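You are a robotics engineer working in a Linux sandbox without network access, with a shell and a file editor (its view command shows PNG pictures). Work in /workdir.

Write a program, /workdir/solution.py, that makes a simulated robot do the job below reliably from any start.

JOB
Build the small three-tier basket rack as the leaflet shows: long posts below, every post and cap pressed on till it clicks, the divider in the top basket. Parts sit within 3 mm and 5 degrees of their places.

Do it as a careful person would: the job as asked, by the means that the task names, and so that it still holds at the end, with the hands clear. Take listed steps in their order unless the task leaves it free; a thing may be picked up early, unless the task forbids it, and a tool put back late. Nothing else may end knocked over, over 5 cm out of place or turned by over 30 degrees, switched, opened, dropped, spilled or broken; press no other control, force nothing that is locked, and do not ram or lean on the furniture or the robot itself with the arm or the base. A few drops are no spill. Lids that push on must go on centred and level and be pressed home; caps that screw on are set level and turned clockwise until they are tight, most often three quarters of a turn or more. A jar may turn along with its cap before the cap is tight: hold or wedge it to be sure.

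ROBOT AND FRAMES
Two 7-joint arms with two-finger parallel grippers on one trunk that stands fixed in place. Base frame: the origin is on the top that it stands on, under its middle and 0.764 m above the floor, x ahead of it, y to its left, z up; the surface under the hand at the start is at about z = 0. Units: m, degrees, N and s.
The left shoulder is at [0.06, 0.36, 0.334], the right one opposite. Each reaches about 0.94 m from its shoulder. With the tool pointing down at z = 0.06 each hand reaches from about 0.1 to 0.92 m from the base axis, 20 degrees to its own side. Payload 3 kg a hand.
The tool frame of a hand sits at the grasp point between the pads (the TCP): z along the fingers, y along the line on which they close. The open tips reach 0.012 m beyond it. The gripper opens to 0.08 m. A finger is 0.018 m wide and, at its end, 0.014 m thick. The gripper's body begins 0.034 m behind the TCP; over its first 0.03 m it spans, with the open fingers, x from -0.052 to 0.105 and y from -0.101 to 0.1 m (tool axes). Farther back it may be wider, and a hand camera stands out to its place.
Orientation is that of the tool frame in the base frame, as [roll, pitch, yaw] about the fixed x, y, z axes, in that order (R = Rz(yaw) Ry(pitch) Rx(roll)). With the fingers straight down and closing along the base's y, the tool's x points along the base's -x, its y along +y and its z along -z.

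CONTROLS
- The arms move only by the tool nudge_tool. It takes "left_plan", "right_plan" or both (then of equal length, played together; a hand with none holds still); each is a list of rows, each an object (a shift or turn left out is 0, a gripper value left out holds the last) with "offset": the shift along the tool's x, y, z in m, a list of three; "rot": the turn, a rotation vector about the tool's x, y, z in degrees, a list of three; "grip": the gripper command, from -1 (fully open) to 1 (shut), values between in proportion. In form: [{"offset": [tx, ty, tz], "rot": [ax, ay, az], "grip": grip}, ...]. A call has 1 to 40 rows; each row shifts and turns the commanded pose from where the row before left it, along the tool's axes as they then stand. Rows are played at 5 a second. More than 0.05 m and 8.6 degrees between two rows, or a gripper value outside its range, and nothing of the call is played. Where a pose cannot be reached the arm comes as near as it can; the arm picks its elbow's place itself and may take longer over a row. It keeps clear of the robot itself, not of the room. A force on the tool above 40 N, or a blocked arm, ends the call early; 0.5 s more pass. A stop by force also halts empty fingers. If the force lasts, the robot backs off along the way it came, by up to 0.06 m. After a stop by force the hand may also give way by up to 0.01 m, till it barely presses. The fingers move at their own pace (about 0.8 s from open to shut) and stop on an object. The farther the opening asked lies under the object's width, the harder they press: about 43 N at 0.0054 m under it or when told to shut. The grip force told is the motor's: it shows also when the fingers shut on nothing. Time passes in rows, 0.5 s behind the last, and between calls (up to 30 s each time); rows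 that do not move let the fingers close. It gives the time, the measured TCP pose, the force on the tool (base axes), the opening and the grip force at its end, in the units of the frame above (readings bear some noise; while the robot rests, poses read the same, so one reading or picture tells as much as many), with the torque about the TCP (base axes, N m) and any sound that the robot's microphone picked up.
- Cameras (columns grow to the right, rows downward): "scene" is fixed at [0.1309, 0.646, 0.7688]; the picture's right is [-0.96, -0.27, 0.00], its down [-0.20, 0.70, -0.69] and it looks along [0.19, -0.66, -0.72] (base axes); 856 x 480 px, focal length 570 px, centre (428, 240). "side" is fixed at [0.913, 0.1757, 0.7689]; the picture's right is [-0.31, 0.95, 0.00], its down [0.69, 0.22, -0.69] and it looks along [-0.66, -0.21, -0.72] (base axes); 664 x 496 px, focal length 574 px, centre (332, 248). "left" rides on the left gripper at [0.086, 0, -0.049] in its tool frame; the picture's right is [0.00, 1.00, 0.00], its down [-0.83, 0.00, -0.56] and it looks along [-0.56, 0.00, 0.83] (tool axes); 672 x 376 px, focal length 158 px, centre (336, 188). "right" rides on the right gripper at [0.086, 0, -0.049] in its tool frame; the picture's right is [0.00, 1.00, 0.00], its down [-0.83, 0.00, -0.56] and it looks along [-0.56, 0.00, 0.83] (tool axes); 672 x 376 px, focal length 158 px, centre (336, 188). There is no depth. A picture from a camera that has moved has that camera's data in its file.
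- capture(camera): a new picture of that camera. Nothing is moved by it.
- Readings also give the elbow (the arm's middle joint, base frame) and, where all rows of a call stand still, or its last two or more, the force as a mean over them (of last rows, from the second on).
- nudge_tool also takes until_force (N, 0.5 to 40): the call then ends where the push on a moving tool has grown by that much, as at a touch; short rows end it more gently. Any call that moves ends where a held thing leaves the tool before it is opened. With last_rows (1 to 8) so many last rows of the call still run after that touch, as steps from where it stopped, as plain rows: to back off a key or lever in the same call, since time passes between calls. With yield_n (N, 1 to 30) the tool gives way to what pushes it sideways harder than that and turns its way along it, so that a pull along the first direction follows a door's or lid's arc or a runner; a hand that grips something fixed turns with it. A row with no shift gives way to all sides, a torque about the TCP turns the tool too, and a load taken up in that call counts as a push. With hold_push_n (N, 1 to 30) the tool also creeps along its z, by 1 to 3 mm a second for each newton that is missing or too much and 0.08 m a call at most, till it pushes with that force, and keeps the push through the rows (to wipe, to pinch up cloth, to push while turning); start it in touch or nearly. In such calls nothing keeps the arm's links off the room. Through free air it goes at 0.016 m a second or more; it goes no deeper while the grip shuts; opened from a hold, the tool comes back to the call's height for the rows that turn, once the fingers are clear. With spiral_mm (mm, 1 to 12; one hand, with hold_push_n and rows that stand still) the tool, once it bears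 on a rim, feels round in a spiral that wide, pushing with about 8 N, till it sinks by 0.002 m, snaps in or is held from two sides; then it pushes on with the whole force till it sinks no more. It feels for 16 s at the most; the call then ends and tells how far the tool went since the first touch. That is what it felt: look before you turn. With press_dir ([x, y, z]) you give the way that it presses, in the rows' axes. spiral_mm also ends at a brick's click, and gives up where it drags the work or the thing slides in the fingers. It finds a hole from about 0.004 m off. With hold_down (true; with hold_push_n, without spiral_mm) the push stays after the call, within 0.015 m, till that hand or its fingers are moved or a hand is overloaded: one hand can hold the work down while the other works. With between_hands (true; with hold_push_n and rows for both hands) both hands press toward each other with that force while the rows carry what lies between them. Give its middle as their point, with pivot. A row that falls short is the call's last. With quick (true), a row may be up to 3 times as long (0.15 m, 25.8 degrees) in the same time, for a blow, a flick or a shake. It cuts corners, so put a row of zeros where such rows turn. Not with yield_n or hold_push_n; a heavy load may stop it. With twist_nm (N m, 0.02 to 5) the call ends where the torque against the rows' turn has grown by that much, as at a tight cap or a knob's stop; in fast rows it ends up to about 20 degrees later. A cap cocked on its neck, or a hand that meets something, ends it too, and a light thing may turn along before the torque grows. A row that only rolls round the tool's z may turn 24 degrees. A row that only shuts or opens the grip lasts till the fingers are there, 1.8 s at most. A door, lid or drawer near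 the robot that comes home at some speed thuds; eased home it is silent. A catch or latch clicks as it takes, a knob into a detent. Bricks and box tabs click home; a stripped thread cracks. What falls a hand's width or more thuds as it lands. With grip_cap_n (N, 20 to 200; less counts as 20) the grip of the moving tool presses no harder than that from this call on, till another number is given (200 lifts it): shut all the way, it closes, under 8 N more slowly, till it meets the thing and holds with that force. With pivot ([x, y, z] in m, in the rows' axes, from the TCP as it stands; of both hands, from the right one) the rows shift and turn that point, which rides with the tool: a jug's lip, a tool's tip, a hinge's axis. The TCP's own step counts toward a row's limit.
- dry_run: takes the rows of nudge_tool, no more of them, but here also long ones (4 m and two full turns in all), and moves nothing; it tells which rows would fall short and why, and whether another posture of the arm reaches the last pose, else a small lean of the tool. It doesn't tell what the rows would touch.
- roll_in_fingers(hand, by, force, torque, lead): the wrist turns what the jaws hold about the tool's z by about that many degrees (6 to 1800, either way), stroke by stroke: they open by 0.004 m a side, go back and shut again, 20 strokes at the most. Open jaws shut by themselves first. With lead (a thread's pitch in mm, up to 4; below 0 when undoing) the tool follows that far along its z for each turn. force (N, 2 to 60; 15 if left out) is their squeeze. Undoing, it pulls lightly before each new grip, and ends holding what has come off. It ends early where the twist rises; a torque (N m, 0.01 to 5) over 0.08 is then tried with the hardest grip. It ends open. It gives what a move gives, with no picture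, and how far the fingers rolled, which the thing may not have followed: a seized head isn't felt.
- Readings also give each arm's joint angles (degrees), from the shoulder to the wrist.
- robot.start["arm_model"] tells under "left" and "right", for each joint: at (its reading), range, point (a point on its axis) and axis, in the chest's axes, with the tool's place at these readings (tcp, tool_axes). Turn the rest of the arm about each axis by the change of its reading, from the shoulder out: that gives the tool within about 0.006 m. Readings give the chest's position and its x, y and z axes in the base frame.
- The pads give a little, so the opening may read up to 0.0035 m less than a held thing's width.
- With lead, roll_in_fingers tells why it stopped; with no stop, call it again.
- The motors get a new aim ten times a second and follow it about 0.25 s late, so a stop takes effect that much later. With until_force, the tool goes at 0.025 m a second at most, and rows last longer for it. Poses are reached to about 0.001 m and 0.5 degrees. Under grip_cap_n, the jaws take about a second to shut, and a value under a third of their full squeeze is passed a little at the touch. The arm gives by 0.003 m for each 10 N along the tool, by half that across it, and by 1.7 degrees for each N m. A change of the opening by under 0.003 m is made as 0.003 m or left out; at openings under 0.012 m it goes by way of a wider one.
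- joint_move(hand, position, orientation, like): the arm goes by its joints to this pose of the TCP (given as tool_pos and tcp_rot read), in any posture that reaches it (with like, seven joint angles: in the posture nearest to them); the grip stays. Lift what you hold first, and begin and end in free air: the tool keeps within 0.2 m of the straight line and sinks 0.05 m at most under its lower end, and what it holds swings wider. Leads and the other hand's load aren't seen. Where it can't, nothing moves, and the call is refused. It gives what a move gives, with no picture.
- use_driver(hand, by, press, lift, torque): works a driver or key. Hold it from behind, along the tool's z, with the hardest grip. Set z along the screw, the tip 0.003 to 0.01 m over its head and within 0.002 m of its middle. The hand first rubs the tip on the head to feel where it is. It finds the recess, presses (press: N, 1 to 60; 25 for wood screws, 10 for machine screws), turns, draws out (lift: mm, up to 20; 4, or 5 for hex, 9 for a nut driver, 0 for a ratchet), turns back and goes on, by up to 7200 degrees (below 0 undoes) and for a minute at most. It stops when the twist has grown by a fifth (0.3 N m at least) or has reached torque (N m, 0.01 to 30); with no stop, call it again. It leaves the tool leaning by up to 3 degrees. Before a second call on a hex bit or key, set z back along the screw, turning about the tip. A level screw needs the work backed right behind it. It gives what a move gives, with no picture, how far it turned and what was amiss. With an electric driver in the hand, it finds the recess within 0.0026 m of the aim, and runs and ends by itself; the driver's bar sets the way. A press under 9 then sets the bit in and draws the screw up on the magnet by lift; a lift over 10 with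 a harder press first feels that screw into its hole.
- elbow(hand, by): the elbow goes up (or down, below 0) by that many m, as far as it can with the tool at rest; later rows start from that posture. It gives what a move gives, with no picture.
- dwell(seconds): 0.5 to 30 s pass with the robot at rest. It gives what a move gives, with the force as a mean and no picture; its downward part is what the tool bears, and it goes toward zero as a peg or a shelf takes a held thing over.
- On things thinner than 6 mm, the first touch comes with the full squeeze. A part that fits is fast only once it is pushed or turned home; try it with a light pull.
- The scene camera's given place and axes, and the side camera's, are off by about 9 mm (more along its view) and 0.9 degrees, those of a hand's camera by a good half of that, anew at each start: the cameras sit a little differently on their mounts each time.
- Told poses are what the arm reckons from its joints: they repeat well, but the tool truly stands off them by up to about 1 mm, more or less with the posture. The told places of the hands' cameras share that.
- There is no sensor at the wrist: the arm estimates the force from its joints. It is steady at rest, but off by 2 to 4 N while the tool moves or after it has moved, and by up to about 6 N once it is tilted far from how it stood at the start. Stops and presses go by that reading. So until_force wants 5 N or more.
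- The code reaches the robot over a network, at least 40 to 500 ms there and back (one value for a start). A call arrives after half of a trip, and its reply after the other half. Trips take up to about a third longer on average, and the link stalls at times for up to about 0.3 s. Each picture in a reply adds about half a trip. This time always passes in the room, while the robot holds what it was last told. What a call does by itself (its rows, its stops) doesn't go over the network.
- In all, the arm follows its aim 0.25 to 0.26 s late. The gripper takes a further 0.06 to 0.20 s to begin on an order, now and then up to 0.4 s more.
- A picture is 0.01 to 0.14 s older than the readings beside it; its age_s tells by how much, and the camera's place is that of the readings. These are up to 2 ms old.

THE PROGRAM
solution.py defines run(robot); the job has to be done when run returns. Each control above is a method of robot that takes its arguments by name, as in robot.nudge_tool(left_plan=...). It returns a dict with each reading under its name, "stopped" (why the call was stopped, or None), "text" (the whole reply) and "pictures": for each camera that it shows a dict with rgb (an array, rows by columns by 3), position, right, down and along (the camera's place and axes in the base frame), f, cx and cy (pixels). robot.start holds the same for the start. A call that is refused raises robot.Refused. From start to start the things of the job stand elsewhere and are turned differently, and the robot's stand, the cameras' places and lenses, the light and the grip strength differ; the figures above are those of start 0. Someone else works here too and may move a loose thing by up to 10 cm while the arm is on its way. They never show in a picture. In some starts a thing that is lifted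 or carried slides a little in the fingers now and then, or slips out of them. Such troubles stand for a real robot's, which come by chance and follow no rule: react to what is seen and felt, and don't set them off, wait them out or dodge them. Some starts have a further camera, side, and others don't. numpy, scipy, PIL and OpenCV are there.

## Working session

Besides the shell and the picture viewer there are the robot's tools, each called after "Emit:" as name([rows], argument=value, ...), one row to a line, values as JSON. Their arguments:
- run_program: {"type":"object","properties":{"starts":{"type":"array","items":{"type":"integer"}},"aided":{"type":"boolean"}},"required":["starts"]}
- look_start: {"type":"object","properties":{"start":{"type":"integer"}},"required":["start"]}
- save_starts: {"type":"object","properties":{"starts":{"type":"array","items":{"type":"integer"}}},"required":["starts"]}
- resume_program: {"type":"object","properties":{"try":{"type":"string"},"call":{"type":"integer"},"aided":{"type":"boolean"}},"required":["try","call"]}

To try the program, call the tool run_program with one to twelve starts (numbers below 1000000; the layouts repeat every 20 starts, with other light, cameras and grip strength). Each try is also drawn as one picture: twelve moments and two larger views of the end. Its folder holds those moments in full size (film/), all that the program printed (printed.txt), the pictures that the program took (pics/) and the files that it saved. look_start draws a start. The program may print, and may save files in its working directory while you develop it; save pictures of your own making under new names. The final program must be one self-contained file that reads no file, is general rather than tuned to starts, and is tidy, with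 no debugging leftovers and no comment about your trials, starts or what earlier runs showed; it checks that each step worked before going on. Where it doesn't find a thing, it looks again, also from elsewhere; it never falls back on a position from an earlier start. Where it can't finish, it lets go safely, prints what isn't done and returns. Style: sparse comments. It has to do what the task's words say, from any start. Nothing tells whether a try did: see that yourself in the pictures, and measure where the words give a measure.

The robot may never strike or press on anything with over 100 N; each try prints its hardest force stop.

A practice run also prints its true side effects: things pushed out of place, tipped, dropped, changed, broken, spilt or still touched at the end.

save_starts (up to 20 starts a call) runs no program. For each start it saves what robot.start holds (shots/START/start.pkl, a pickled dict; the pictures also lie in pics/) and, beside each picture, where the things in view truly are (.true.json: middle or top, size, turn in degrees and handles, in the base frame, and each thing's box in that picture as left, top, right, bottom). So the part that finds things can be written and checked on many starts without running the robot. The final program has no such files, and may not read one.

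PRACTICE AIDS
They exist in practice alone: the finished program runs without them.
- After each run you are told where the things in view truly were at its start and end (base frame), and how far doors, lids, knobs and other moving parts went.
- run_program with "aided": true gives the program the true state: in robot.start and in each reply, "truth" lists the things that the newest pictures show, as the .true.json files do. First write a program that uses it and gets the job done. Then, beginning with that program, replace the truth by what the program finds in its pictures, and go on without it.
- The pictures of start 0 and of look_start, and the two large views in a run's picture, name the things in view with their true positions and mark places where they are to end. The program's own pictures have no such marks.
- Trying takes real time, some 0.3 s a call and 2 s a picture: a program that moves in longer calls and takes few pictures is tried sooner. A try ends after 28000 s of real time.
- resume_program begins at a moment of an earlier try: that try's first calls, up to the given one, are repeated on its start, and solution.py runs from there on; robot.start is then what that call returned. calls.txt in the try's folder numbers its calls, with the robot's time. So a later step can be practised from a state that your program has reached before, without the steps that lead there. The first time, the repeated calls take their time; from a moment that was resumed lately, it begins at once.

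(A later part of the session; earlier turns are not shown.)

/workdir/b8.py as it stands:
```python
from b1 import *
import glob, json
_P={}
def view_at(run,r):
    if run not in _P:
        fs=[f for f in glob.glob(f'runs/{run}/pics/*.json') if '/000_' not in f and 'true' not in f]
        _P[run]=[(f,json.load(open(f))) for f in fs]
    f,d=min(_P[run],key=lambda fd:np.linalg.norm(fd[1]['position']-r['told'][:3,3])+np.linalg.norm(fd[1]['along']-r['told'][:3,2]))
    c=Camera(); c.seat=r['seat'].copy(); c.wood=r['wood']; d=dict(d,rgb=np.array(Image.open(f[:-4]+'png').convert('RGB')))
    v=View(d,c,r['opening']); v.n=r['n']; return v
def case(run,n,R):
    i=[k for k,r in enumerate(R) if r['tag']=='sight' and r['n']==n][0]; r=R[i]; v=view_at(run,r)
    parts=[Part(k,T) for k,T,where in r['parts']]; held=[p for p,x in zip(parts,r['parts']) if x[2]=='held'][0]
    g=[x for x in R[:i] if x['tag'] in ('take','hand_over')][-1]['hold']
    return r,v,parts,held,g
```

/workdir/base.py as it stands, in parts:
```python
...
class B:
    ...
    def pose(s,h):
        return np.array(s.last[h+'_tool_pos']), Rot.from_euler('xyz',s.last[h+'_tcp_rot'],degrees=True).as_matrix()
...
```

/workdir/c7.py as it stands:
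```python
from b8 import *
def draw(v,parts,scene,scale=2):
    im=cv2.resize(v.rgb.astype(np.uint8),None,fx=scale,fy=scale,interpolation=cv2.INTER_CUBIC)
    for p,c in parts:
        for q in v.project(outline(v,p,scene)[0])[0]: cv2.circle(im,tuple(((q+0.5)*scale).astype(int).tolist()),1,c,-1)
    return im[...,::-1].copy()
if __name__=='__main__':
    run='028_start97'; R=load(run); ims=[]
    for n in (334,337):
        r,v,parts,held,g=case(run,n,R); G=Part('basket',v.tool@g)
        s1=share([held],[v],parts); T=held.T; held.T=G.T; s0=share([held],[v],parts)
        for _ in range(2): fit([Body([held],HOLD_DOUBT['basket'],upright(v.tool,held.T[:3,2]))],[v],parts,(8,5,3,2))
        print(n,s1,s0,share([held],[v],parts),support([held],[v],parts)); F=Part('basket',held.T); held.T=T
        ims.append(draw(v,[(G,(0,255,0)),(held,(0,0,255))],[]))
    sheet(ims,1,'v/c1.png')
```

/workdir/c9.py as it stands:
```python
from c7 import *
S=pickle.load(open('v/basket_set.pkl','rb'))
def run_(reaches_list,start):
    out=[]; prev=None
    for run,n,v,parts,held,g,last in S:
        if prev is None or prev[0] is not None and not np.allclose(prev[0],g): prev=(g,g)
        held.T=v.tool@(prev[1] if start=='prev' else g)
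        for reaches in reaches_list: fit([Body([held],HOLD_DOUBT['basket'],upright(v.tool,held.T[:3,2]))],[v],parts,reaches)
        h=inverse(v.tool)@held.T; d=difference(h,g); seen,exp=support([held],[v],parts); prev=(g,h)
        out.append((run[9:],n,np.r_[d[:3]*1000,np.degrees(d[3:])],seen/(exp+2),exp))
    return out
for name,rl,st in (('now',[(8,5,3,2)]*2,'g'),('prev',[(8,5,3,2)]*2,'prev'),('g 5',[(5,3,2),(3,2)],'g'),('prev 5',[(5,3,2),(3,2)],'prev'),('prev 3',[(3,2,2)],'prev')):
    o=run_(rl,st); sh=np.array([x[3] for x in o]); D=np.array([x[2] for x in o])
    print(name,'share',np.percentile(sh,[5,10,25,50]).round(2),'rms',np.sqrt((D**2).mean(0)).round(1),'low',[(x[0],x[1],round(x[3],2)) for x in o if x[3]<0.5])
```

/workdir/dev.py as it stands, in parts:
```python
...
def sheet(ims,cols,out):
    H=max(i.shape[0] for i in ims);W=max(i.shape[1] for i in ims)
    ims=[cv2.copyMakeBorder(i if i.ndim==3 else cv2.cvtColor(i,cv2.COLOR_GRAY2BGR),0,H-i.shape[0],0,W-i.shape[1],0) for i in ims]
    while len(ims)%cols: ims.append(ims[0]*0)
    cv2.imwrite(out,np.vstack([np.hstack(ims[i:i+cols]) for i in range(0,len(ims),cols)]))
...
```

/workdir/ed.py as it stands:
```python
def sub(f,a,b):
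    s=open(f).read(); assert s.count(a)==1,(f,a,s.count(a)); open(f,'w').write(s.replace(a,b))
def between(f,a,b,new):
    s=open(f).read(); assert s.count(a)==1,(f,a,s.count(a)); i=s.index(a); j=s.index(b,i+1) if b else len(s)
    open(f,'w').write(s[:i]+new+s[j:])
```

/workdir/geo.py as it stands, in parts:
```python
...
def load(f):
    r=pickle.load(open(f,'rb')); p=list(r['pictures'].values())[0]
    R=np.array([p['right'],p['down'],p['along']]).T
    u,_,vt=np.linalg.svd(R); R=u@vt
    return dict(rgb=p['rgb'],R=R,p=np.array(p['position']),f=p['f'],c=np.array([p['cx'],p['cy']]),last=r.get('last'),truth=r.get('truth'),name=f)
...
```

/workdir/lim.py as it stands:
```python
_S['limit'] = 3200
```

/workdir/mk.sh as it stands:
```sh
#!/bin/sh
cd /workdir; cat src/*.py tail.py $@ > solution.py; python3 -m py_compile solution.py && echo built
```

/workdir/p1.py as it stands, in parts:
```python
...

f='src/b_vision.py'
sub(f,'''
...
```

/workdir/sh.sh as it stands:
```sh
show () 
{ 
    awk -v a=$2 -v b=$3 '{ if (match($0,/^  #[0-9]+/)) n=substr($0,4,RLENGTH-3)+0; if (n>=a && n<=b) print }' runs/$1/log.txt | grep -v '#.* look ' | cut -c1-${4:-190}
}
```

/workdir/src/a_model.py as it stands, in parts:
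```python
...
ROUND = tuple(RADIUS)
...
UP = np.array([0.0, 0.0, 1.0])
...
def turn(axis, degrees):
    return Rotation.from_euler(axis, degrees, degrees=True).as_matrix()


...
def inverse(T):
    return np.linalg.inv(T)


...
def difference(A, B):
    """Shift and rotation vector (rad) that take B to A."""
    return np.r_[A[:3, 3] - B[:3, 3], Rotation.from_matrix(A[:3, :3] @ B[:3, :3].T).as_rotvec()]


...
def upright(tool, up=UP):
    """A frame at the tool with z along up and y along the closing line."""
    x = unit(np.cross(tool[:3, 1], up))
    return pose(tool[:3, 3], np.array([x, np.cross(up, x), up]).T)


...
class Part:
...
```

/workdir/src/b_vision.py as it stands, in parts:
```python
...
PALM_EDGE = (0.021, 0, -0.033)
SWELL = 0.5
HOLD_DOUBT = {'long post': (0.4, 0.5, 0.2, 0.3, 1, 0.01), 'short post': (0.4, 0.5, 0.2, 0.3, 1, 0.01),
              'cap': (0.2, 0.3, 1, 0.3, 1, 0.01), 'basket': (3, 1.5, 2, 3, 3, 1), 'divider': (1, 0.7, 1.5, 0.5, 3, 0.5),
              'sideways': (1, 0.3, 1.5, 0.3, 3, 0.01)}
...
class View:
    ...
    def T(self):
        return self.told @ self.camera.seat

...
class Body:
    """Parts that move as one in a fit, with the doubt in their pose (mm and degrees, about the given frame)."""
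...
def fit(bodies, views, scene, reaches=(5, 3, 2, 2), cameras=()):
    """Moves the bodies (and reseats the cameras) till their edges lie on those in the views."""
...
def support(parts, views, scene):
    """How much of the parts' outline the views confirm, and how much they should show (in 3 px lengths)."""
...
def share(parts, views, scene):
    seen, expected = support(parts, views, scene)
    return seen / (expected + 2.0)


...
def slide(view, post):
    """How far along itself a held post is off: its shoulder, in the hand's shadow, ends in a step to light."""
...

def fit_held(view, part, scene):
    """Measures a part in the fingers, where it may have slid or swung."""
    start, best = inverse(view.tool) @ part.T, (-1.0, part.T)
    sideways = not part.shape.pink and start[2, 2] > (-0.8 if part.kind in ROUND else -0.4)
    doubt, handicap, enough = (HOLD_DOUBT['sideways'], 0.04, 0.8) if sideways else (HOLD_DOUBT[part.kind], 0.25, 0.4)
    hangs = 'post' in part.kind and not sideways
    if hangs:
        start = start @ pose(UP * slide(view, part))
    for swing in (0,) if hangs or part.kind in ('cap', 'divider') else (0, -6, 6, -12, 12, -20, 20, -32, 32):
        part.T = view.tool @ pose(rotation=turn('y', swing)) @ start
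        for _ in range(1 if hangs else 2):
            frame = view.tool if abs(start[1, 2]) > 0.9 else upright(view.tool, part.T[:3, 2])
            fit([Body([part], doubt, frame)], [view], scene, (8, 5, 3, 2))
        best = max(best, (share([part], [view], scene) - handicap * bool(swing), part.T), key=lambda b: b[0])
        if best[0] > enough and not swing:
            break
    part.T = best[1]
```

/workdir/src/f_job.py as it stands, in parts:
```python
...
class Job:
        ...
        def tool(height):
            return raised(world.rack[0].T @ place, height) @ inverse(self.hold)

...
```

```bash
cd /workdir && timeout 500 python3 c9.py 0 2>&1 | cut -c1-420; . ./sh.sh; show 028_start106 355 415 170 | grep -v "^  #" | head -50
```

```text
now share [0.16 0.22 0.5  0.64] rms [0.8 0.7 1.3 0.9 1.  0.8] low [('96', 646, np.float64(0.49)), ('97', 337, np.float64(0.26)), ('97', 347, np.float64(0.21)), ('97', 352, np.float64(0.24)), ('97', 358, np.float64(0.22)), ('97', 362, np.float64(0.23)), ('97', 375, np.float64(0.24)), ('97', 383, np.float64(0.26)), ('97', 389, np.float64(0.27)), ('97', 394, np.float64(0.2)), ('97', 398, np.float64(0.23)), ('97', 465, n
prev share [0.17 0.21 0.49 0.61] rms [2.1 0.7 1.1 1.  1.3 1.4] low [('96', 646, np.float64(0.49)), ('97', 337, np.float64(0.26)), ('97', 347, np.float64(0.14)), ('97', 352, np.float64(0.23)), ('97', 358, np.float64(0.23)), ('97', 362, np.float64(0.21)), ('97', 375, np.float64(0.21)), ('97', 383, np.float64(0.24)), ('97', 389, np.float64(0.27)), ('97', 394, np.float64(0.17)), ('97', 398, np.float64(0.24)), ('97', 465,
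g 5 share [0.08 0.11 0.54 0.68] rms [0.9 0.6 1.  0.7 0.5 0.6] low [('97', 347, np.float64(0.17)), ('97', 352, np.float64(0.14)), ('97', 358, np.float64(0.09)), ('97', 362, np.float64(0.15)), ('97', 375, np.float64(0.08)), ('97', 383, np.float64(0.17)), ('97', 389, np.float64(0.14)), ('97', 394, np.float64(0.08)), ('97', 398, np.float64(0.23)), ('97', 465, np.float64(0.39)), ('97', 475, np.float64(0.4)), ('102', 318, 
prev 5 share [0.16 0.2  0.57 0.66] rms [1.2 0.5 1.  0.9 1.  0.9] low [('97', 347, np.float64(0.16)), ('97', 352, np.float64(0.23)), ('97', 358, np.float64(0.22)), ('97', 362, np.float64(0.19)), ('97', 375, np.float64(0.24)), ('97', 383, np.float64(0.26)), ('97', 389, np.float64(0.27)), ('97', 394, np.float64(0.18)), ('97', 398, np.float64(0.23)), ('97', 465, np.float64(0.39)), ('97', 475, np.float64(0.4)), ('102', 32
prev 3 share [0.08 0.15 0.54 0.68] rms [0.7 0.9 1.1 0.5 0.7 0.8] low [('97', 347, np.float64(0.11)), ('97', 352, np.float64(0.14)), ('97', 358, np.float64(0.22)), ('97', 362, np.float64(0.22)), ('97', 375, np.float64(0.21)), ('97', 383, np.float64(0.23)), ('97', 389, np.float64(0.28)), ('97', 394, np.float64(0.17)), ('97', 398, np.float64(0.23)), ('100', 613, np.float64(0.14)), ('100', 616, np.float64(0.29)), ('101',
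mount 
  sight hold change [-1.6 -0.3  1.3 -0.1  1.3  0.2]
  rack [308.6  20.8  60. ] 88.5 lean 0.0 share 0.02 views 1
TROUBLE in mount: the rack is no longer where it was
back_off 
survey 
  sight hold change [ 6.3  1.  -1.7 -1.7  1.5 -1.7]
  sight hold change [-3.2 -0.6  2.5  1.8 -0.8  1.3]
  sight hold change [-2.1 -0.3 -0.  -1.9 -0.5  0. ]
update 
  rack [309.1  19.2  60.1] 89.7 lean 0.0 share 0.05 views 3
  rack [233.5 -44.5  60. ] 136.2 lean 0.1 share 0.64 views 3
  rack [233.5 -44.5  60. ] -43.8 lean 0.1 share 0.64 views 3
  note lies [('basket', [322, -32, 239], 10)]
mount 
  sight hold change [-1.2 -0.2  0.2  0.2 -0.1  0.2]
  rack [232.3 -45.4  59.9] 137.3 lean 0.1 share 0.08 views 1
TROUBLE in mount: the rack is no longer where it was
back_off 
survey 
  sight hold change [ 2.6  0.6 -0.5  0.   0.2 -0.3]
  sight hold change [-1.3  0.7 -0.6  1.9 -0.5  0.2]
  sight hold change [ 0.2 -2.7 -0.3 -2.1  0.8 -1. ]
update 
  rack [230.2 -45.9  59.1] 137.9 lean 0.2 share 0.20 views 3
  rack [206.1 -53.2  57.1] 119.0 lean 0.9 share 0.36 views 3
  rack [206.1 -53.2  57.1] -61.0 lean 0.9 share 0.36 views 3
  note lies [('basket', [321, -112, 240], 10)]
put_down 
  sight hold change [ 1.9  1.9  0.2  1.4 -0.   1.1]
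let_go 
survey 
```

```bash
cd /workdir && cat > d1.py <<'E'
from c7 import *
S=pickle.load(open('v/basket_set.pkl','rb'))
ims=[]
for run,n,v,parts,held,g,last in S:
    if (run[9:],n) in (('97',347),('97',375),('106',370),('106',408),('102',318),('100',613)) or (run[9:]=='106' and 375<n<385 and len(ims)<5):
        G=Part('basket',v.tool@g); held.T=G.T
        fit_held(v,held,parts)
        print(run,n,round(share([held],[v],parts),2),round(share([G],[v],parts),2),np.round(support([held],[v],parts)))
        ims.append(draw(v,[(G,(0,255,0)),(held,(0,0,255))],[],1))
sheet(ims[:6],2,'v/c1.png')
E
python3 d1.py 0
```

```text
028_start97 347 0.72 0.05 [45. 60.]
028_start97 375 0.24 0.03 [ 28. 111.]
028_start100 613 0.54 0.03 [37. 66.]
028_start102 318 0.57 0.54 [54. 93.]
028_start106 370 0.12 0.06 [10. 87.]
028_start106 408 0.05 0.05 [ 5. 98.]
```

View /workdir/v/c1.png

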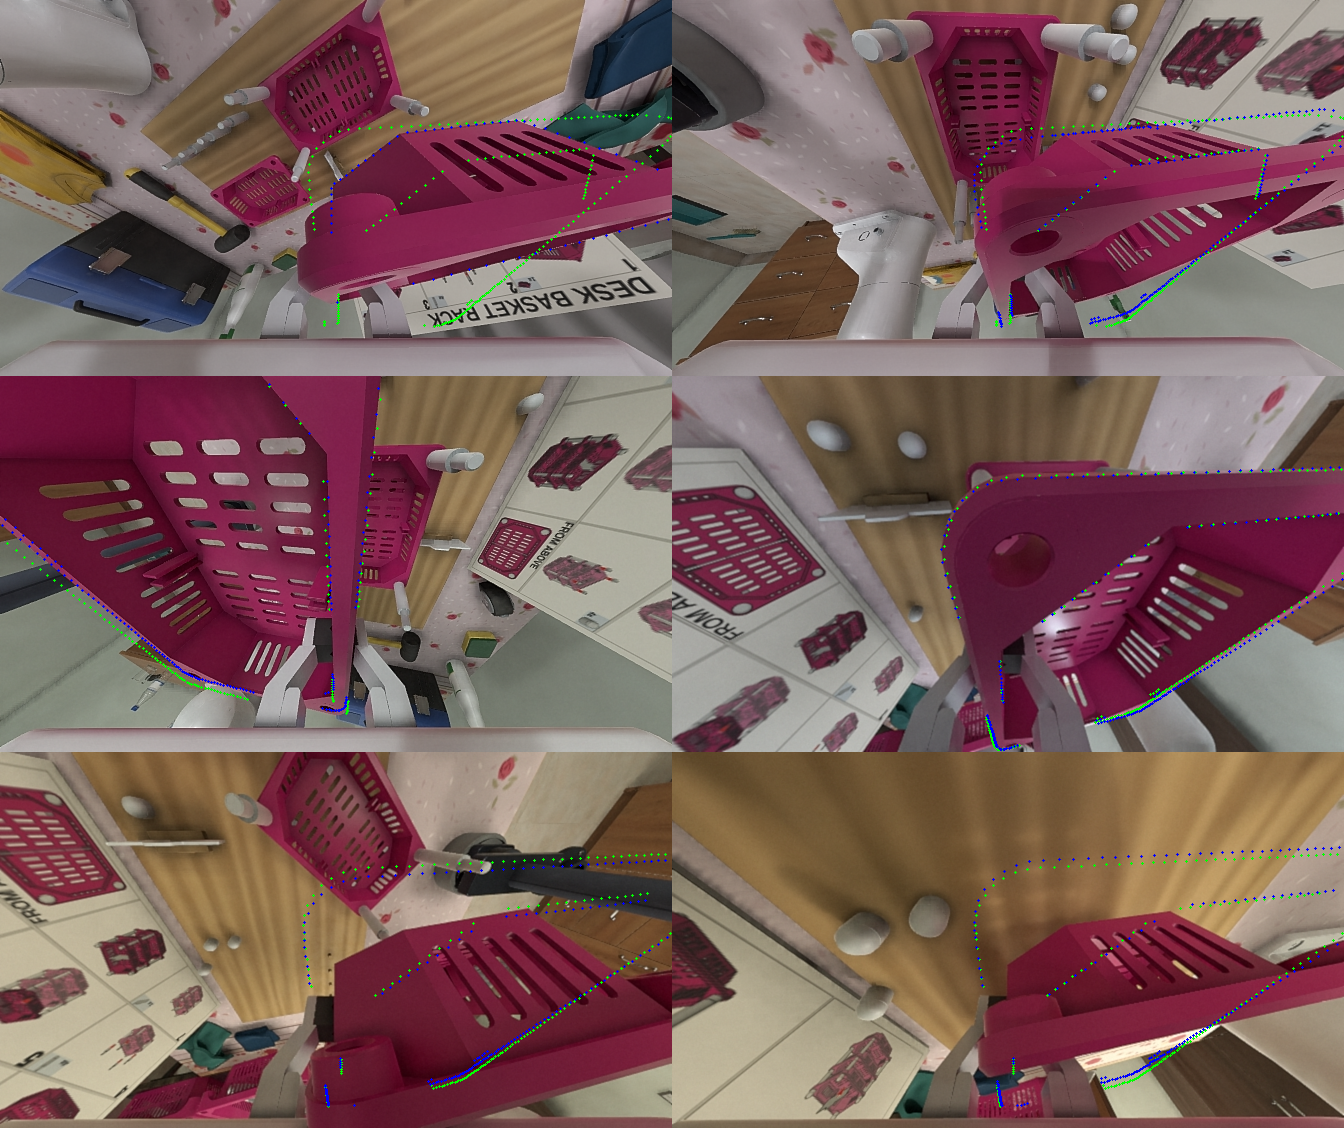

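```bash
cd /workdir && . ./sh.sh; show 028_start106 335 372 170; cat runs/028_start106/printed.txt | head -30
```

```text
  #335 t492 r9 [255.3 -65.8 175.5] F[ 2.5 -0.2  0.5] w0.0 u5  stopped in row 5 (right hand): the force on the tool changed by as much as was asked; the commanded pose now
  #336 t492 l1 [365.5 106.5 175.5] F[-2.5  1.   2.9] w0.0   
  #337 t493 l1 [365.8 106.4 175.4] F[-2.   0.8  7.8] w0.0   
  #338 t494 l1 [366.  106.4 175.3] F[-2.1  0.9 10.2] w0.0   
  #339 t495 l1 [365.2 106.7 175.4] F[-1.4  0.6 12.2] w0.0   
  #340 t495 l1 [366.1 106.4 175.3] F[-1.3  1.5 14.8] w0.0   
  #341 t496 l1 [365.3 106.3 174.1] F[ 1.   2.1 16.2] w0.0   heard: snap
  #342 t497 l1 [364.8 107.2 174.3] F[0.4 0.5 3.5] w0.0   
  #343 t498 r1 [255.3 -65.7 175.5] F[1.3 0.4 2.7] w0.0   
  #344 t498 r1 [254.9 -65.6 175.3] F[1.4 0.5 7.8] w0.0   
  #345 t499 r1 [256.2 -65.2 175.5] F[1.5 0.3 9.3] w0.0   
  #346 t500 r1 [255.5 -66.1 175.4] F[ 1.   0.2 13.2] w0.0   
  #347 t501 r1 [254.9 -65.7 174.2] F[ 2.   0.8 14.4] w0.0   heard: snap
  #348 t501 r1 [254.7 -65.8 174.3] F[1.1 0.6 5.2] w0.0   
  #349 t503 l3 [364.6 106.7 198.7] F[-1.   1.8 -2.5] w0.0   
  #350 t504 r3 [254.7 -66.4 198.3] F[-1.2  1.6 -1.1] w0.0   
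  rack [308.7  21.2  60.2] 90.1 lean 0.1 share 0.79 views 1
take basket [410.2 265.   31.9] right cost 2.8 yaw -90 pitch -0 lean 0 open 38
  #352 t505 l2 [364.7 106.7 198.4] F[-1.   1.8 -2.5] w0.0   
  #353 t508 l11 [382.  378.5 356.6] F[0.1 0.6 0.2] w0.0  [ -1 -43  -2 153  -2  69 -43] 
  #354 t511 l10 [397.7 621.2 499.2] F[-0.8  0.5 -0.2] w0.0  [-25 -24 -10 118  -4  85  -4] 
  #355 t512 ljoint_move [397.8 621.3 499.5] F[-1.8  1.7 -0.2] w0.0  [ -3 -27 -27 118 -12  87   3] 
  #356 t515 r11 [288.4  60.9 178.8] F[1.5 0.3 0. ] w38.0  [ 49   4  12 138   0  42 -74] 
  #357 t518 r10 [320.3 175.1 160.5] F[-0.4  1.5 -0.5] w38.0  [  48   24   18  113  -17   51 -126] 
  #358 t520 r10 [351.9 289.4 142.6] F[0.8 0.  0.1] w38.0  [  48   42   24   90  -34   51 -182] 
  #359 t521 r3 [351.4 289.6  80.3] F[-0.5  0.5 -0.9] w38.0   
  #361 t522 r1 [351.8 290.4  72.9] F[-0.3 -0.7  0.9] w38.0   
  #362 t523 r1 [352.1 288.8  71.7] F[1.4 0.5 0.7] w38.0   
  #363 t525 r9 [352.4 288.7  39. ] F[ 0.8 -0.3 -1.3] w38.0 u9  
  #364 t526 r1 [351.7 289.7  38.1] F[ 1.4 -0.4 -1.1] w38.0   
  #365 t527 r1 [351.8 289.7  38.2] F[ 1.3 -0.4 -1.1] w3.0   
  #366 t528 r3 [351.7 290.   68.6] F[ 0.5  0.5 -2.4] w3.0   
mount 
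  #367 t530 r6 [351.2 289.6 226.5] F[ 0.7  1.1 -1.1] w3.0   
  #368 t534 r13 [319.8 153.3 238.9] F[ 0.2  2.2 -0.1] w3.0  [  48   16   17  110  -10   65 -106] 
  #369 t536 r12 [290.4  28.2 249.4] F[-1.   0.2  0.4] w3.0  [ 44  -7  13 139  13  55 -42] 
  sight hold change [-1.6 -0.3  1.3 -0.1  1.3  0.2]
  rack [308.6  20.8  60. ] 88.5 lean 0.0 share 0.02 views 1
TROUBLE in mount: the rack is no longer where it was
back_off 
  #371 t539 r4 [290.1  28.3 288.9] F[ 0.8  0.3 -2.2] w3.0   
survey 
  #372 t541 r10 [303.5  28.3 273.7] F[0.9 1.  0.9] w3.0  [ 40 -13  17 142  11  48  22] 
Looking again: the rack is no longer where it was.
Looking again: the rack is no longer where it was.
Looking again: the fingers did not shut on the basket as they should.
Looking again: the short post is no longer where it was.
Looking again: the short post meets nothing to go onto.
Looking again: the basket does not sit in its place.
Looking again: the rack is no longer where it was.
Looking again: the rack is no longer where it was.
Looking again: the rack is no longer where it was.
Looking again: the left hand met something.
Looking again: the left hand met something.
The rack is built.
cpu 343 calls 1509
```

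```bash
cd /workdir && cat > d2.py <<'E'
from c7 import *
S=pickle.load(open('v/basket_set.pkl','rb'))
out=[]
for run,n,v,parts,held,g,last in S:
    rows=[]
    for swing,reaches in [(0,(5,3,2))]+[(s,(8,5,3,2)) for s in (0,-6,6,-12,12,-20,20,-30,30,-40,40,-50,50,-60,60)]:
        held.T=v.tool@pose(rotation=turn('y',swing))@g
        for _ in range(2): fit([Body([held],HOLD_DOUBT['basket'],upright(v.tool,held.T[:3,2]))],[v],parts,reaches)
        h=inverse(v.tool)@held.T; rows.append((swing,*support([held],[v],parts),h))
        if len(rows)==1 and rows[0][1]/(rows[0][2]+2)>0.55 and n!=337: break
    out.append((run,n,g,rows))
    if len(rows)>1:
        b=max(rows[2:],key=lambda r:r[1]/(r[2]+30))
        print(run[9:],n,'short %d/%d'%rows[0][1:3],'long %d/%d'%rows[1][1:3],'best swing',b[0],'%d/%d'%b[1:3],np.round(difference(b[3],g)*np.r_[[1000]*3,[57.3]*3]).astype(int),flush=True)
pickle.dump(out,open('v/d2.pkl','wb'))
E
time timeout 560 python3 d2.py 0
```

```text
97 337 short 65/87 long 22/85 best swing 6 58/88 [-1  0 -1  1  1  1]
97 347 short 19/114 long 19/90 best swing 30 64/114 [-2  0  9 -1 19  0]
97 352 short 12/115 long 27/112 best swing 20 57/104 [-2  0 10 -1 19  0]
97 358 short 9/97 long 25/114 best swing 20 42/102 [-2  0  9 -1 20  0]
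97 362 short 13/104 long 24/105 best swing 12 47/95 [-2  0  7 -3 12  0]
97 375 short 28/114 long 27/111 best swing 12 50/106 [-3  0  6 -1 13  0]
97 383 short 16/102 long 28/104 best swing 12 58/100 [-3 -1  5  0 13  0]
97 389 short 19/112 long 30/110 best swing 20 57/104 [-3 -1  6 -1 13  0]
97 394 short 6/86 long 19/96 best swing 12 51/93 [-3 -1  5 -1 13  1]
97 398 short 29/121 long 27/121 best swing 20 67/113 [-3 -1  6  0 13  1]
97 465 short 27/69 long 27/69 best swing -6 27/69 [ 0  0  1 -1  1  0]
97 475 short 29/69 long 29/69 best swing -6 29/69 [ 0  0  1 -1  1  0]
99 658 short 55/99 long 52/100 best swing 6 51/100 [ 1  2 -3 -2  0 -1]
100 613 short 36/65 long 36/65 best swing -6 36/65 [0 0 4 1 1 0]
102 318 short 40/92 long 53/92 best swing -6 49/93 [ 0  0  1 -1  0  0]
102 325 short 34/90 long 24/91 best swing -6 61/91 [-1 -1  3 -3  0  0]
104 629 short 46/97 long 46/97 best swing -6 49/93 [ 0  2  3  3  0 -1]
104 633 short 46/84 long 48/83 best swing -6 45/83 [-1  2  4  3  0 -2]
106 370 short 9/88 long 10/87 best swing 60 33/70 [11  3 27  2 55 -3]
106 376 short 14/83 long 16/82 best swing 60 31/68 [11  3 27  3 55 -3]
106 379 short 8/89 long 12/92 best swing 60 33/63 [11  3 27  2 55 -3]
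106 383 short 12/87 long 14/90 best swing 60 19/39 [11  4 25  3 56 -3]
106 385 short 8/86 long 12/89 best swing 60 33/67 [11  4 27  3 55 -3]
106 392 short 11/85 long 14/88 best swing 60 29/64 [11  4 26  3 55 -3]
106 397 short 11/90 long 11/89 best swing 60 20/50 [11  4 26  4 54 -3]
106 403 short 14/82 long 14/82 best swing 60 21/47 [10  3 21  5 58 -3]
106 408 short 3/95 long 4/97 best swing 60 30/78 [12  4 28  3 60 -3]
106 919 short 36/68 long 37/68 best swing 6 45/74 [ 1  1 -3 -2  1  0]
106 1127 short 33/58 long 28/61 best swing -6 28/59 [-1 -1 -1  0  1  1]
real	0m36.838s
user	0m36.059s
sys	0m0.889s
```

```bash
cd /workdir && python3 - <<'E'
from ed import *
between('src/b_vision.py','def fit_held(',None,'''def fit_held(view, part, scene):
    """Measures a part in the fingers, where it may have slid or swung."""
    start, best = inverse(view.tool) @ part.T, (-1.0, part.T)
    sideways = not part.shape.pink and start[2, 2] > (-0.8 if part.kind in ROUND else -0.4)
    doubt, wide = HOLD_DOUBT['sideways' if sideways else part.kind], [(8, 5, 3, 2)] * 2
    tries, handicap, enough, least = [(0, wide)], 0.04, 0.8, 0
    if part.shape.pink:
        tries, handicap, enough, least = [(0, [(5, 3, 2)] * 2)] + [(swing, wide) for swing in SWINGS], 0.08, 0.55, 65
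    elif 'post' in part.kind and sideways:
        tries = [(swing, wide) for swing in SWINGS if abs(swing) < 40]
    elif 'post' in part.kind:
        start, tries = start @ pose(UP * slide(view, part)), [(0, wide[:1])]
    for swing, rounds in tries:
        part.T = view.tool @ pose(rotation=turn('y', swing)) @ start
        for reaches in rounds:
            frame = view.tool if abs(start[1, 2]) > 0.9 else upright(view.tool, part.T[:3, 2])
            fit([Body([part], doubt, frame)], [view], scene, reaches)
        seen, expected = support([part], [view], scene)
        best = max(best, (seen / (max(expected, least) + 2) - handicap * bool(swing), part.T), key=lambda b: b[0])
        if best[0] > enough and not swing:
            break
    part.T = best[1]
''')
sub('src/b_vision.py',"SWELL = 0.5\n","SWELL = 0.5\nSWINGS = (0, -6, 6, -12, 12, -20, 20, -32, 32, -45, 45, -60, 60)\n")
E
./mk.sh lim.py; head -12 a1.py
cat > d3.py <<'E'
from c7 import *
S=pickle.load(open('v/basket_set.pkl','rb'))
D=[]
for run,n,v,parts,held,g,last in S:
    held.T=v.tool@g; t=time.time(); fit_held(v,held,parts); d=difference(inverse(v.tool)@held.T,g)*np.r_[[1000]*3,[57.3]*3]
    if abs(d).max()>3.5: print(run[9:],n,d.round().astype(int),round(share([held],[v],parts),2),round(time.time()-t,1))
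    else: D.append(d)
print(len(D),np.sqrt((np.array(D)**2).mean(0)))
E
python3 d3.py 0
```

```text
built
from z3 import *
def last_world(run,n=None):
    R=load(run); r=[x for x in R if n is None or x['n']<=n][-1]; w=world_of(r); w.holders=r['holders']; return w
if __name__=='__main__':
  ims=[]
  for run,n in (('023_start60',None),('023_start63',None),('023_start71',200)):
    w=last_world(run,n); part=[p for p in w.loose if p.fallen and p.kind=='long post'][0]
    room=w.room(part); print(run,part.middle*1000,part.T[:3,2],'roofs',room.roofs(part))
    A=w.takes(room,part,[g for g in grasps(part) if g.drawback<LYING]); B=w.takes(room,part,grasps(part,True))
    print([(m.arm.name,round(m.cost,1)) for m in A],[(m.arm.name,round(m.cost,1)) for m in B])
    for m in A+B:
        T=part.T@m.grasp.T; h=held_as(part.kind,m.grasp.T)
97 347 [-1 -1 10  0 21  1] 0.72 1.0
97 352 [-2  0 10 -1 19  0] 0.54 1.1
97 358 [-2  0  9 -1 20  0] 0.41 0.8
97 362 [-2  0  7 -3 12  0] 0.49 1.0
97 375 [-3  0  6 -1 13  0] 0.46 1.1
97 383 [-3 -1  5  0 13  0] 0.57 1.1
97 389 [-3 -1  6 -1 13  0] 0.54 1.0
97 394 [-3 -1  5 -1 13  1] 0.54 1.0
97 398 [-3 -1  6  0 13  1] 0.58 1.1
100 613 [0 0 4 1 1 0] 0.54 1.0
100 616 [0 0 4 1 0 0] 0.83 0.1
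100 624 [0 0 4 1 0 0] 0.84 0.1
104 380 [-8  0  0  0  0  0] 0.73 0.0
106 370 [11  3 27  2 55 -3] 0.46 1.0
106 376 [11  3 27  3 55 -3] 0.44 1.1
106 379 [11  3 27  2 55 -3] 0.51 1.1
106 383 [11  4 25  3 56 -3] 0.47 1.0
106 385 [11  4 27  3 55 -3] 0.48 1.1
106 392 [11  4 26  3 55 -3] 0.45 1.0
106 397 [11  4 26  4 54 -3] 0.4 0.9
106 403 [10  3 21  5 58 -3] 0.43 1.0
106 408 [12  4 28  3 60 -3] 0.38 1.1
84 [0.61 0.43 0.7  0.8  0.45 0.39]
```

```bash
cd /workdir && sed -n 1,330p src/e_plan.py
```

```text
OPENING = {'long post': 0.032, 'short post': 0.032, 'cap': 0.027, 'basket': 0.038, 'footed basket': 0.038, 'divider': 0.016}
PITCHES = (-25, -12, 0, 15, 30, 45)
EASY, TIGHT, LYING = 2.3, 3.0, 3.0
OVER_LOOSE = 0.125

Grasp = namedtuple('Grasp', 'T opening drawback')
Move = namedtuple('Move', 'cost grasp arm part spot slides', defaults=[None, False])


def cheapest(moves):
    return min((m for m in moves if np.isfinite(m.cost)), key=lambda m: m.cost, default=None)


def places():
    """The leaflet's steps: each kind with its places, as seen from the footed basket."""
    steps, z = [], 0.0
    for post in ('long post', 'short post'):
        steps.append((post, [pose((*c, z)) for c in CORNERS]))
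        z += LENGTH[post] - SPIGOT + BOSS
        steps.append(('basket', [pose((0, 0, z))]))
    steps.append(('cap', [pose((*c, z)) for c in CORNERS]))
    return steps + [('divider', [pose((0, 0, z - BASKET_HEIGHT + FLOOR), turn('z', 90))])]


def spins(kind):
    """The turns about its own axis that leave a part as it was."""
    return [pose(rotation=turn('z', yaw)) for yaw in range(0, 360, 10 if kind in ROUND else 180)]


def grasps(part, light=False):
    """Tool poses in the part's axes, each with its drawback. Light ones serve only to put it elsewhere."""
    if part.fallen:
        return fallen_grasps(part, light) if part.kind in ROUND else edge_grasps(part)
    kind, pitches = part.kind, (0, -10, 10, -20, 20, -30, 30, -45, 45, -60, 60)
    if part.shape.pink:
        # The pads take a wall under the rim's lip; the middle of the long walls bears the divider's guides.
        walls = [(0, -0.025, 0.061), (0, 0.025, 0.061), (90, 0, 0.0933)]
        found = [(pose(rotation=turn('z', side)) @ pose((x, y, 0), turn('x', -WALL_SLOPE))
                  @ pose(UP * -(0.0163 + abs(pitch) / 6000), pointing(yaw, pitch)), abs(pitch) / 10 + side / 200)
                 for (side, x, y), yaw, pitch in product(walls, (0, 180), (0, 15, -8, 30))]
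    elif kind == 'divider':
        # A hand that leans outward has to hold it high to clear the caps.
        ways = [*product([0], [0.052], range(0, 41, 5)), *product([0.03], [0.04], range(-40, 11, 5)),
                *product([0.04], [0.044], (20, 25))]
        found = [(pose((sign * x, 0, z), pointing(0, sign * pitch)), x * 30 + abs(pitch) / 30)
                 for (x, z, pitch), sign in product(ways, (1, -1))]
    elif kind == 'cap':
        ways = product((0.0025, 0.006, 0.009), pitches[:7], (0, -12, 12)) if light else product([0.0025], pitches, [0])
        found = [(pose((0, 0, tips + overreach(pitch)), pointing(0, pitch, roll)),
                  abs(pitch) / 20 + abs(roll) / 8 + (tips - 0.0025) * 100) for tips, pitch, roll in ways]
    else:
        found = [(pose((0, 0, LENGTH[kind] - 0.028), pointing(0, pitch)), abs(pitch) / 20) for pitch in pitches]
    return [Grasp(T, OPENING[kind], drawback) for T, drawback in found]


def stations(part):
    """Points on the axis of a post's or cap's thick part, or along the divider's middle."""
    if part.kind == 'divider':
        return apply(part.T, [(x, 0, DIVIDER_HEIGHT / 2) for x in (-0.02, 0, 0.02)])
    heights = (0.010, 0.015) if part.kind == 'cap' else np.linspace(0.01, LENGTH[part.kind] - SPIGOT - 0.003, 4)
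    return apply(part.T, np.outer(heights, UP))


def fallen_grasps(part, light):
    """Grasps from above on a post or cap that lies; the best let it be stood up, or passed to the other hand."""
    radius, ahead = RADIUS[part.kind], np.degrees(np.arctan2(part.T[1, 2], part.T[0, 2]))
    skews = range(0, 180, 15) if part.kind == 'cap' else (0, -20, 20, -40, 40, -55, 55)
    depths, found = [(0.0015, 0), (radius - 0.0025, 0), (radius - 0.0025, -9), (radius - 0.0025, 9)], []
    for station, (tips, roll), skew, side, pitch in product(stations(part), depths, skews, (0, 180), PITCHES):
        z = max(station[2] - radius, part.span[0]) + tips + overreach(pitch)
        T = inverse(part.T) @ pose((*station[:2], z), pointing(ahead + skew + side, pitch, roll))
        skin, held = apply(inverse(T), part.shape.skin), held_as(part.kind, T)
        tilt, square = lean(rest(part.kind, held)), abs(T[2, 1]) < (0.3 if part.kind == 'cap' else 0.65)
        stands, passes = square and tilt < 45, square and top_is_free(part.kind, held)
        sets = square and held[2, 2] < 0.3 and apply(held, TIPS)[:, 2].min() > 0.0012
        if (light or sets or stands or passes) and gap_to_boxes(skin, HAND) > 0.002:
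            half = abs(skin[abs(skin[:, 0]) < 0.011, 1]).max()
            drawback = abs(T[2, 1]) + (tips - 0.0015) * 100 + abs(roll) / 30
            if stands:
                drawback += tilt / 50
            elif passes:
                drawback += 0.7 + 0.7 * (held[2, 0] > 0 and held[2, 2] < 0.15)
            else:
                drawback += LYING + tilt / 50 + 0.6 * held[2, 2] + 5 * held[2, 3] + 0.4 * (held[2, 0] < 0) + (not sets)
            found.append(Grasp(T, np.ceil(half / 0.002 + 2.2) * 0.004, drawback))
    return found


def edge_grasps(divider):
    """Pinches on the top and bottom edges of a divider that lies flat."""
    face = pose(UP * DIVIDER_HEIGHT / 2, turn('x', -90 * np.sign(divider.T[2, 1])))
    return [Grasp(face @ pose((x, 0, overreach(pitch) - 0.0002), pointing(yaw, pitch)), DIVIDER_HEIGHT + 0.012, abs(pitch) / 6)
            for x, yaw, pitch in product((-0.039, 0.039), (0, 180), (0, -8, 8))]


def top_is_free(kind, grasp):
    """Whether a post or the divider so held leaves room for the other hand."""
    if kind == 'divider':
        return abs(grasp[2, 1]) > 0.9
    return 'post' in kind and grasp[2, 3] < LENGTH[kind] - 0.066 and grasp[2, 2] > (-0.05 if grasp[2, 0] > 0 else -0.27)


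def touches(part, offset=0.0):
    """Ways to set the shut fingertips on a part that lies: flat, or else by their edge."""
    crests, found = [np.r_[(p + offset)[:2], part.span[1]] for p in stations(part)], []
    for crest, yaw, pitch in product(crests, range(0, 360, 15), (0,) if part.kind in ROUND else range(-40, 41, 10)):
        T = pose(crest, pointing(yaw, pitch)) @ pose((0.009 * np.sign(pitch), 0, -0.012))
        found.append(Grasp(inverse(part.T) @ T, 0.0, 20 * np.linalg.norm((crest - part.middle)[:2]) + abs(pitch) / 20))
    return found


def overreach(pitch):
    """How far the fingers of a leaning tool reach below its middle."""
    return 0.012 * np.cos(np.radians(pitch)) + 0.009 * abs(np.sin(np.radians(pitch)))


def rest(kind, grasp):
    """How a part so held is turned when it is put down: as nearly upright as the hand allows, or else lying."""
    if kind not in ROUND:
        return np.eye(4)
    # A cap that is let go a little tilted rights itself, and it can rest on any part of its dome.
    tilts = np.array([0, 10, 20, 30, *range(90, 181, 10)] if kind == 'cap' else [0, 90])
    axis = grasp[:3, 0 if abs(grasp[2, 1]) > 0.75 else 1] * (1, 1, 0)
    turns = Rotation.from_rotvec(np.outer(np.c_[tilts, -tilts], unit(axis)), degrees=True).as_matrix()
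    ups = turns[:, 2].T
    tips, hand, own = ((points @ ups).min(0) for points in (apply(grasp, TIPS), apply(grasp, HAND_CORNERS), SHAPES[kind].vertices))
    room = np.minimum.reduce([tips - own - 0.001, hand - own - 0.004, -0.4 - grasp[:3, 2] @ ups])
    return pose(rotation=turns[np.minimum(room, 0).argmax()])


def settled(part, T):
    """The part as it will rest when it is let go at that pose."""
    return Part(part.kind, pose((*T[:2, 3], BOARD_Z)) if part.kind in ROUND and lean(T) < 45 else T)


def centred(kind, hold, grasp):
    """Where the shutting jaws bring a part that lies so in the tool's axes."""
    if kind in ROUND:
        axis = hold[:3, 2]
        touched = hold[:3, 3] - axis * (axis @ (hold[:3, 3] - UP * 0.004))
        swing = Rotation.align_vectors([axis * ((0, 1, 0) if kind == 'cap' and abs(axis[1]) > 0.75 else (1, 0, 1))], [axis])[0]
    else:
        touched, swing = (hold @ grasp)[:3, 3], Rotation.align_vectors([(0, 1, 0)], [(hold @ grasp)[:3, 1]])[0]
    return pose(touched * (1, 0, 1), swing.as_matrix()) @ pose(-touched) @ hold


def held_as(kind, grasp):
    return inverse(centred(kind, inverse(grasp), grasp))


def gap_to_boxes(points, boxes):
    low, high = np.array(boxes).transpose(1, 0, 2)[:, :, None]
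    outside = np.maximum(np.maximum(low - points, points - high), 0)
    return np.sqrt((outside ** 2).sum(2).min(initial=1.0))


def pinch(gap, least, ample):
    """0 with ample room, 1 with the least that will do, inf with less."""
    return np.where(gap < least, np.inf, np.clip((ample - gap) / (ample - least), 0, 1) ** 2)


def column(y):
    """Points round an arm's foot and shoulder, as far out as the other hand has to stay."""
    foot = lathe([(0.09, z) for z in np.arange(0.01, 0.24, 0.02)], sides=40)
    shoulder = np.array(lathe([(0.1, z) for z in np.arange(0.25, 0.46, 0.02)], sides=48)) * (1, 1.4, 1)
    return np.vstack([foot, shoulder]) + (0.06, y, 0)


COLUMNS = np.vstack([column(0.36), column(-0.36)])


class Room:
    """What an arm has to keep clear of: the parts, the board, what stands round it, and poses that have failed."""

    def __init__(self, board, parts, more=(), shunned=()):
        self.board, self.shunned = board, shunned
        points = np.vstack([apply(p.T, p.shape.skin) for p in parts] + [board.top[:1], *more])
        self.tree, self.points = cKDTree(points), np.vstack([points, COLUMNS[COLUMNS[:, 0] > 0.06]])

    def roofs(self, part):
        """What share of the part meets something if it is lifted straight up."""
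        lifted = apply(part.T, part.shape.skin) + np.arange(0.016, 0.2, 0.004)[:, None, None] * UP
        return (self.tree.query(lifted, distance_upper_bound=0.003)[0] < 0.003).any(0).mean()

    def swing_strain(self, part, poses):
        """Inf for the tool poses whose shutting jaws would swing a lying post into or under something."""
        if not (part.fallen and 'post' in part.kind):
            return 0.0
        foot, axis = part.T[:3, 3], part.T[:3, 2]
        swings = -poses[:, :3, 1] * (poses[:, :3, 1] @ axis)[:, None]
        heights = np.linspace(0, LENGTH[part.kind], 14)
        levers = heights - ((poses[:, :3, 3] - foot) @ axis)[:, None]
        swept = [foot + np.outer(heights, axis) + levers[..., None] * swings[:, None] * done + UP * lift
                 for done, lift in [(0.6, 0), *product([1.2], np.arange(0, 0.08, 0.01))]]
        gaps = self.tree.query(swept, distance_upper_bound=0.02)[0].min((0, 2)) - RADIUS[part.kind]
        return np.where((np.linalg.norm(swings, axis=1) > 0.2) & (gaps < 0.003), np.inf, 0.0)

    def wrist_gap(self, balls):
        gaps = self.tree.query(balls, distance_upper_bound=0.12)[0]
        return np.minimum(gaps, self.board.headroom(balls)[1]).min(1) - 0.054

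    def arm_strain(self, arm, poses, spare=0.0, seed=None):
        q, joints, axes, room = arm.solve(poses, seed)
        gap = self.wrist_gap(arm.balls(joints, axes)) - 2 * spare
        # A wrist close over the shoulder, or an upper arm twisted far, has the arm swing wildly.
        wrist = joints[:, 4]
        stance = pinch(np.linalg.norm((wrist - joints[:, 0])[:, :2], axis=1), 0.09, 0.14) + pinch(-abs(q[:, 2]), -75, -40)
        # The robot keeps the wrist well away from its trunk and its other shoulder.
        stance += pinch(wrist[:, 0] + np.maximum(arm.side * wrist[:, 1] - 0.08, 0), 0.17, 0.21)
        return pinch(room, 4, 30) + 2 * pinch(gap, 0.008, 0.045) + stance + ((q[:, 6] - arm.range[6].mean()) / 250) ** 2

    def hand_strain(self, poses, opening, load=None, spare=0.0):
        pieces = [(finger_boxes(opening), 0.001, 0.012), (HAND, 0.003, 0.02)] + ([([load], 0.0, 0.01)] if load else [])
        cost = np.zeros(len(poses))
        for boxes, least, ample in pieces:
            corners = np.vstack([box(*b) for b in boxes]) @ poses[:, :3, :3].transpose(0, 2, 1) + poses[:, None, :3, 3]
            height, around = self.board.headroom(corners)
            cost += pinch(height.min(1) - spare, least, 2 * least + 1e-4) + pinch(around.min(1) - spare, least, ample)
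        for i in np.flatnonzero(np.isfinite(cost)):
            local = apply(inverse(poses[i]), self.points)
            for boxes, least, ample in pieces:
                low, high = np.min(boxes, (0, 1)) - ample - spare, np.max(boxes, (0, 1)) + ample + spare
                near = local[((local > low) & (local < high)).all(1)]
                cost[i] += pinch(gap_to_boxes(near, boxes) - spare, least, ample)
        return cost

    def strain(self, arm, poses, opening, load=None, spare=0.0):
        """How tight each tool pose is, for room and for reach; inf where it will not do."""
        poses = np.asarray(poses)
        cost = self.hand_strain(poses, opening, load, spare)
        open_ = np.isfinite(cost)
        if open_.any():
            cost[open_] += self.arm_strain(arm, poses[open_], spare)
        return cost

    def easiest(self, arm, poses, opening, extra=0.0, spare=0.0):
        """The easiest of the poses that the tool can come straight down to: (strain, index)."""
        poses = np.asarray(poses)
        extra = np.zeros(len(poses)) + extra
        for T in self.shunned:
            near = np.linalg.norm(poses[:, :3, 3] - T[:3, 3], axis=1) < 0.02
            extra += 1.5 * (near & ((poses[:, :3, :3] * T[:3, :3]).sum((1, 2)) > 2.75))
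        cost, checked = self.strain(arm, poses, opening, spare=spare) + extra, set()
        while np.isfinite(cost.min()) and cost.argmin() not in checked:
            i = cost.argmin()
            shaft = [raised(poses[i], h) for h in np.arange(0, max(0.28 - poses[i][2, 3], 0.05), 0.02)]
            cost[i] = self.strain(arm, shaft, opening, spare=spare).max() + extra[i]
            checked.add(i)
        return cost.min(), cost.argmin()


class World:
    """What is known of the parts, and the moves that this allows."""

    def __init__(self, arms):
        self.arms, self.board = arms, None
        self.rack, self.loose, self.to_do, self.shunned, self.holders = [], [], places(), [], []

    @property
    def parts(self):
        return self.rack + self.loose

    def missing(self):
        return list((Counter(KIT) - Counter(p.kind for p in self.parts)).elements())

    def group(self, part):
        return self.rack if part in self.rack else [part]

    def note_holders(self):
        """The posts come on little pegs and the divider between two rails, which stay on the board."""
        peg = lathe([(0.008, 0.006), (0.008, 0.009)], sides=12)
        rails = list(product(np.linspace(-0.03, 0.03, 16), (-0.011, 0, 0.011), (0.006, 0.012)))
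        self.holders = [apply(p.T, rails if p.kind == 'divider' else peg) for p in self.loose
                        if 'post' in p.kind or p.kind == 'divider']

    def clearance(self):
        """The height above which nothing can be that has been moved or has fallen."""
        return max(p.span[1] for p in self.rack) + 0.1 if self.rack and 'basket' in self.missing() else OVER_LOOSE

    def room(self, without=None, steps=0, more=()):
        """The room as it is, or as it will be so many steps on."""
        built = [Part(kind, self.rack[0].T @ T) for kind, Ts in self.to_do[:steps] for T in Ts if kind != 'cap']
        kinds = [kind for kind, _ in self.to_do]
        gone = set(kinds[:steps]) - set(kinds[steps:])
        parts = [p for p in self.parts if p is not without and p.kind not in gone]
        return Room(self.board, built + parts, [*more, *self.holders], self.shunned)

    @staticmethod
    def take(room, arm, part, choices):
        """The easiest of these grasps, in any spin."""
        turns, moves = [np.eye(4)] if part.fallen else spins(part.kind), [Move(np.inf, None, arm, part)]
        for opening in sorted({g.opening for g in choices}):
            turned = [g._replace(T=spin @ g.T) for g in choices if g.opening == opening for spin in turns]
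            poses = np.array([part.T @ g.T for g in turned])
            cost, i = room.easiest(arm, poses, opening, np.array([g.drawback for g in turned]) + room.swing_strain(part, poses))
            moves.append(Move(cost, turned[i], arm, part))
        return min(moves, key=lambda m: m.cost)

    def reach(self, room, part, choices):
        """The easiest of these grasps, for either arm."""
        return min((self.take(room, arm, part, choices) for arm in self.arms), key=lambda m: m.cost)

    def put(self, room, arm, kind, targets, grasp, spare=0.0):
        """The easiest way to bring a part so held to one of the targets: (strain, target's index, spin)."""
        choices = list(product(range(len(targets)), spins(kind)))
        poses = np.array([targets[k] @ spin @ grasp for k, spin in choices])
        # The camera sees most of the rack from outside it.
        outward = unit((poses[:, :3, 3] - self.rack[0].middle) * (1, 1, 0))
        lens = unit(poses[:, :3, :3] @ CAMERA[:3, 3] * (1, 1, 0))
        cost, i = room.easiest(arm, poses, OPENING[kind], 0.2 * (1 - (lens * outward).sum(1)), spare)
        return (cost, *choices[i])

    def mounting_move(self, parts, last_arm=None):
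        """The easiest way to bring one of these parts to an open place of the present step."""
        kind, slots = self.to_do[0]
        targets, moves = [self.rack[0].T @ T for T in slots], []
        for part in [p for p in parts if p.kind == kind]:
            room, choices = self.room(part), sorted(grasps(part), key=lambda g: g.drawback)
            for arm, choice in product(self.arms, choices):
                # What stands close to the rack only gets harder to reach, so it goes first.
                bias = 0.4 * (arm is not last_arm) + 8 * np.linalg.norm((part.middle - self.rack[0].middle)[:2])
                bias -= 2 * (kind == 'basket' and lean(part.T) > 3)
                if bias + choice.drawback < min([m.cost for m in moves], default=np.inf):
                    move = self.take(room, arm, part, [choice])
                    if bias + move.cost < min([m.cost for m in moves], default=np.inf):
                        more = self.put(room, arm, kind, targets, held_as(kind, move.grasp.T))[0]
                        moves.append(move._replace(cost=bias + move.cost + more))
        return cheapest(moves)
```

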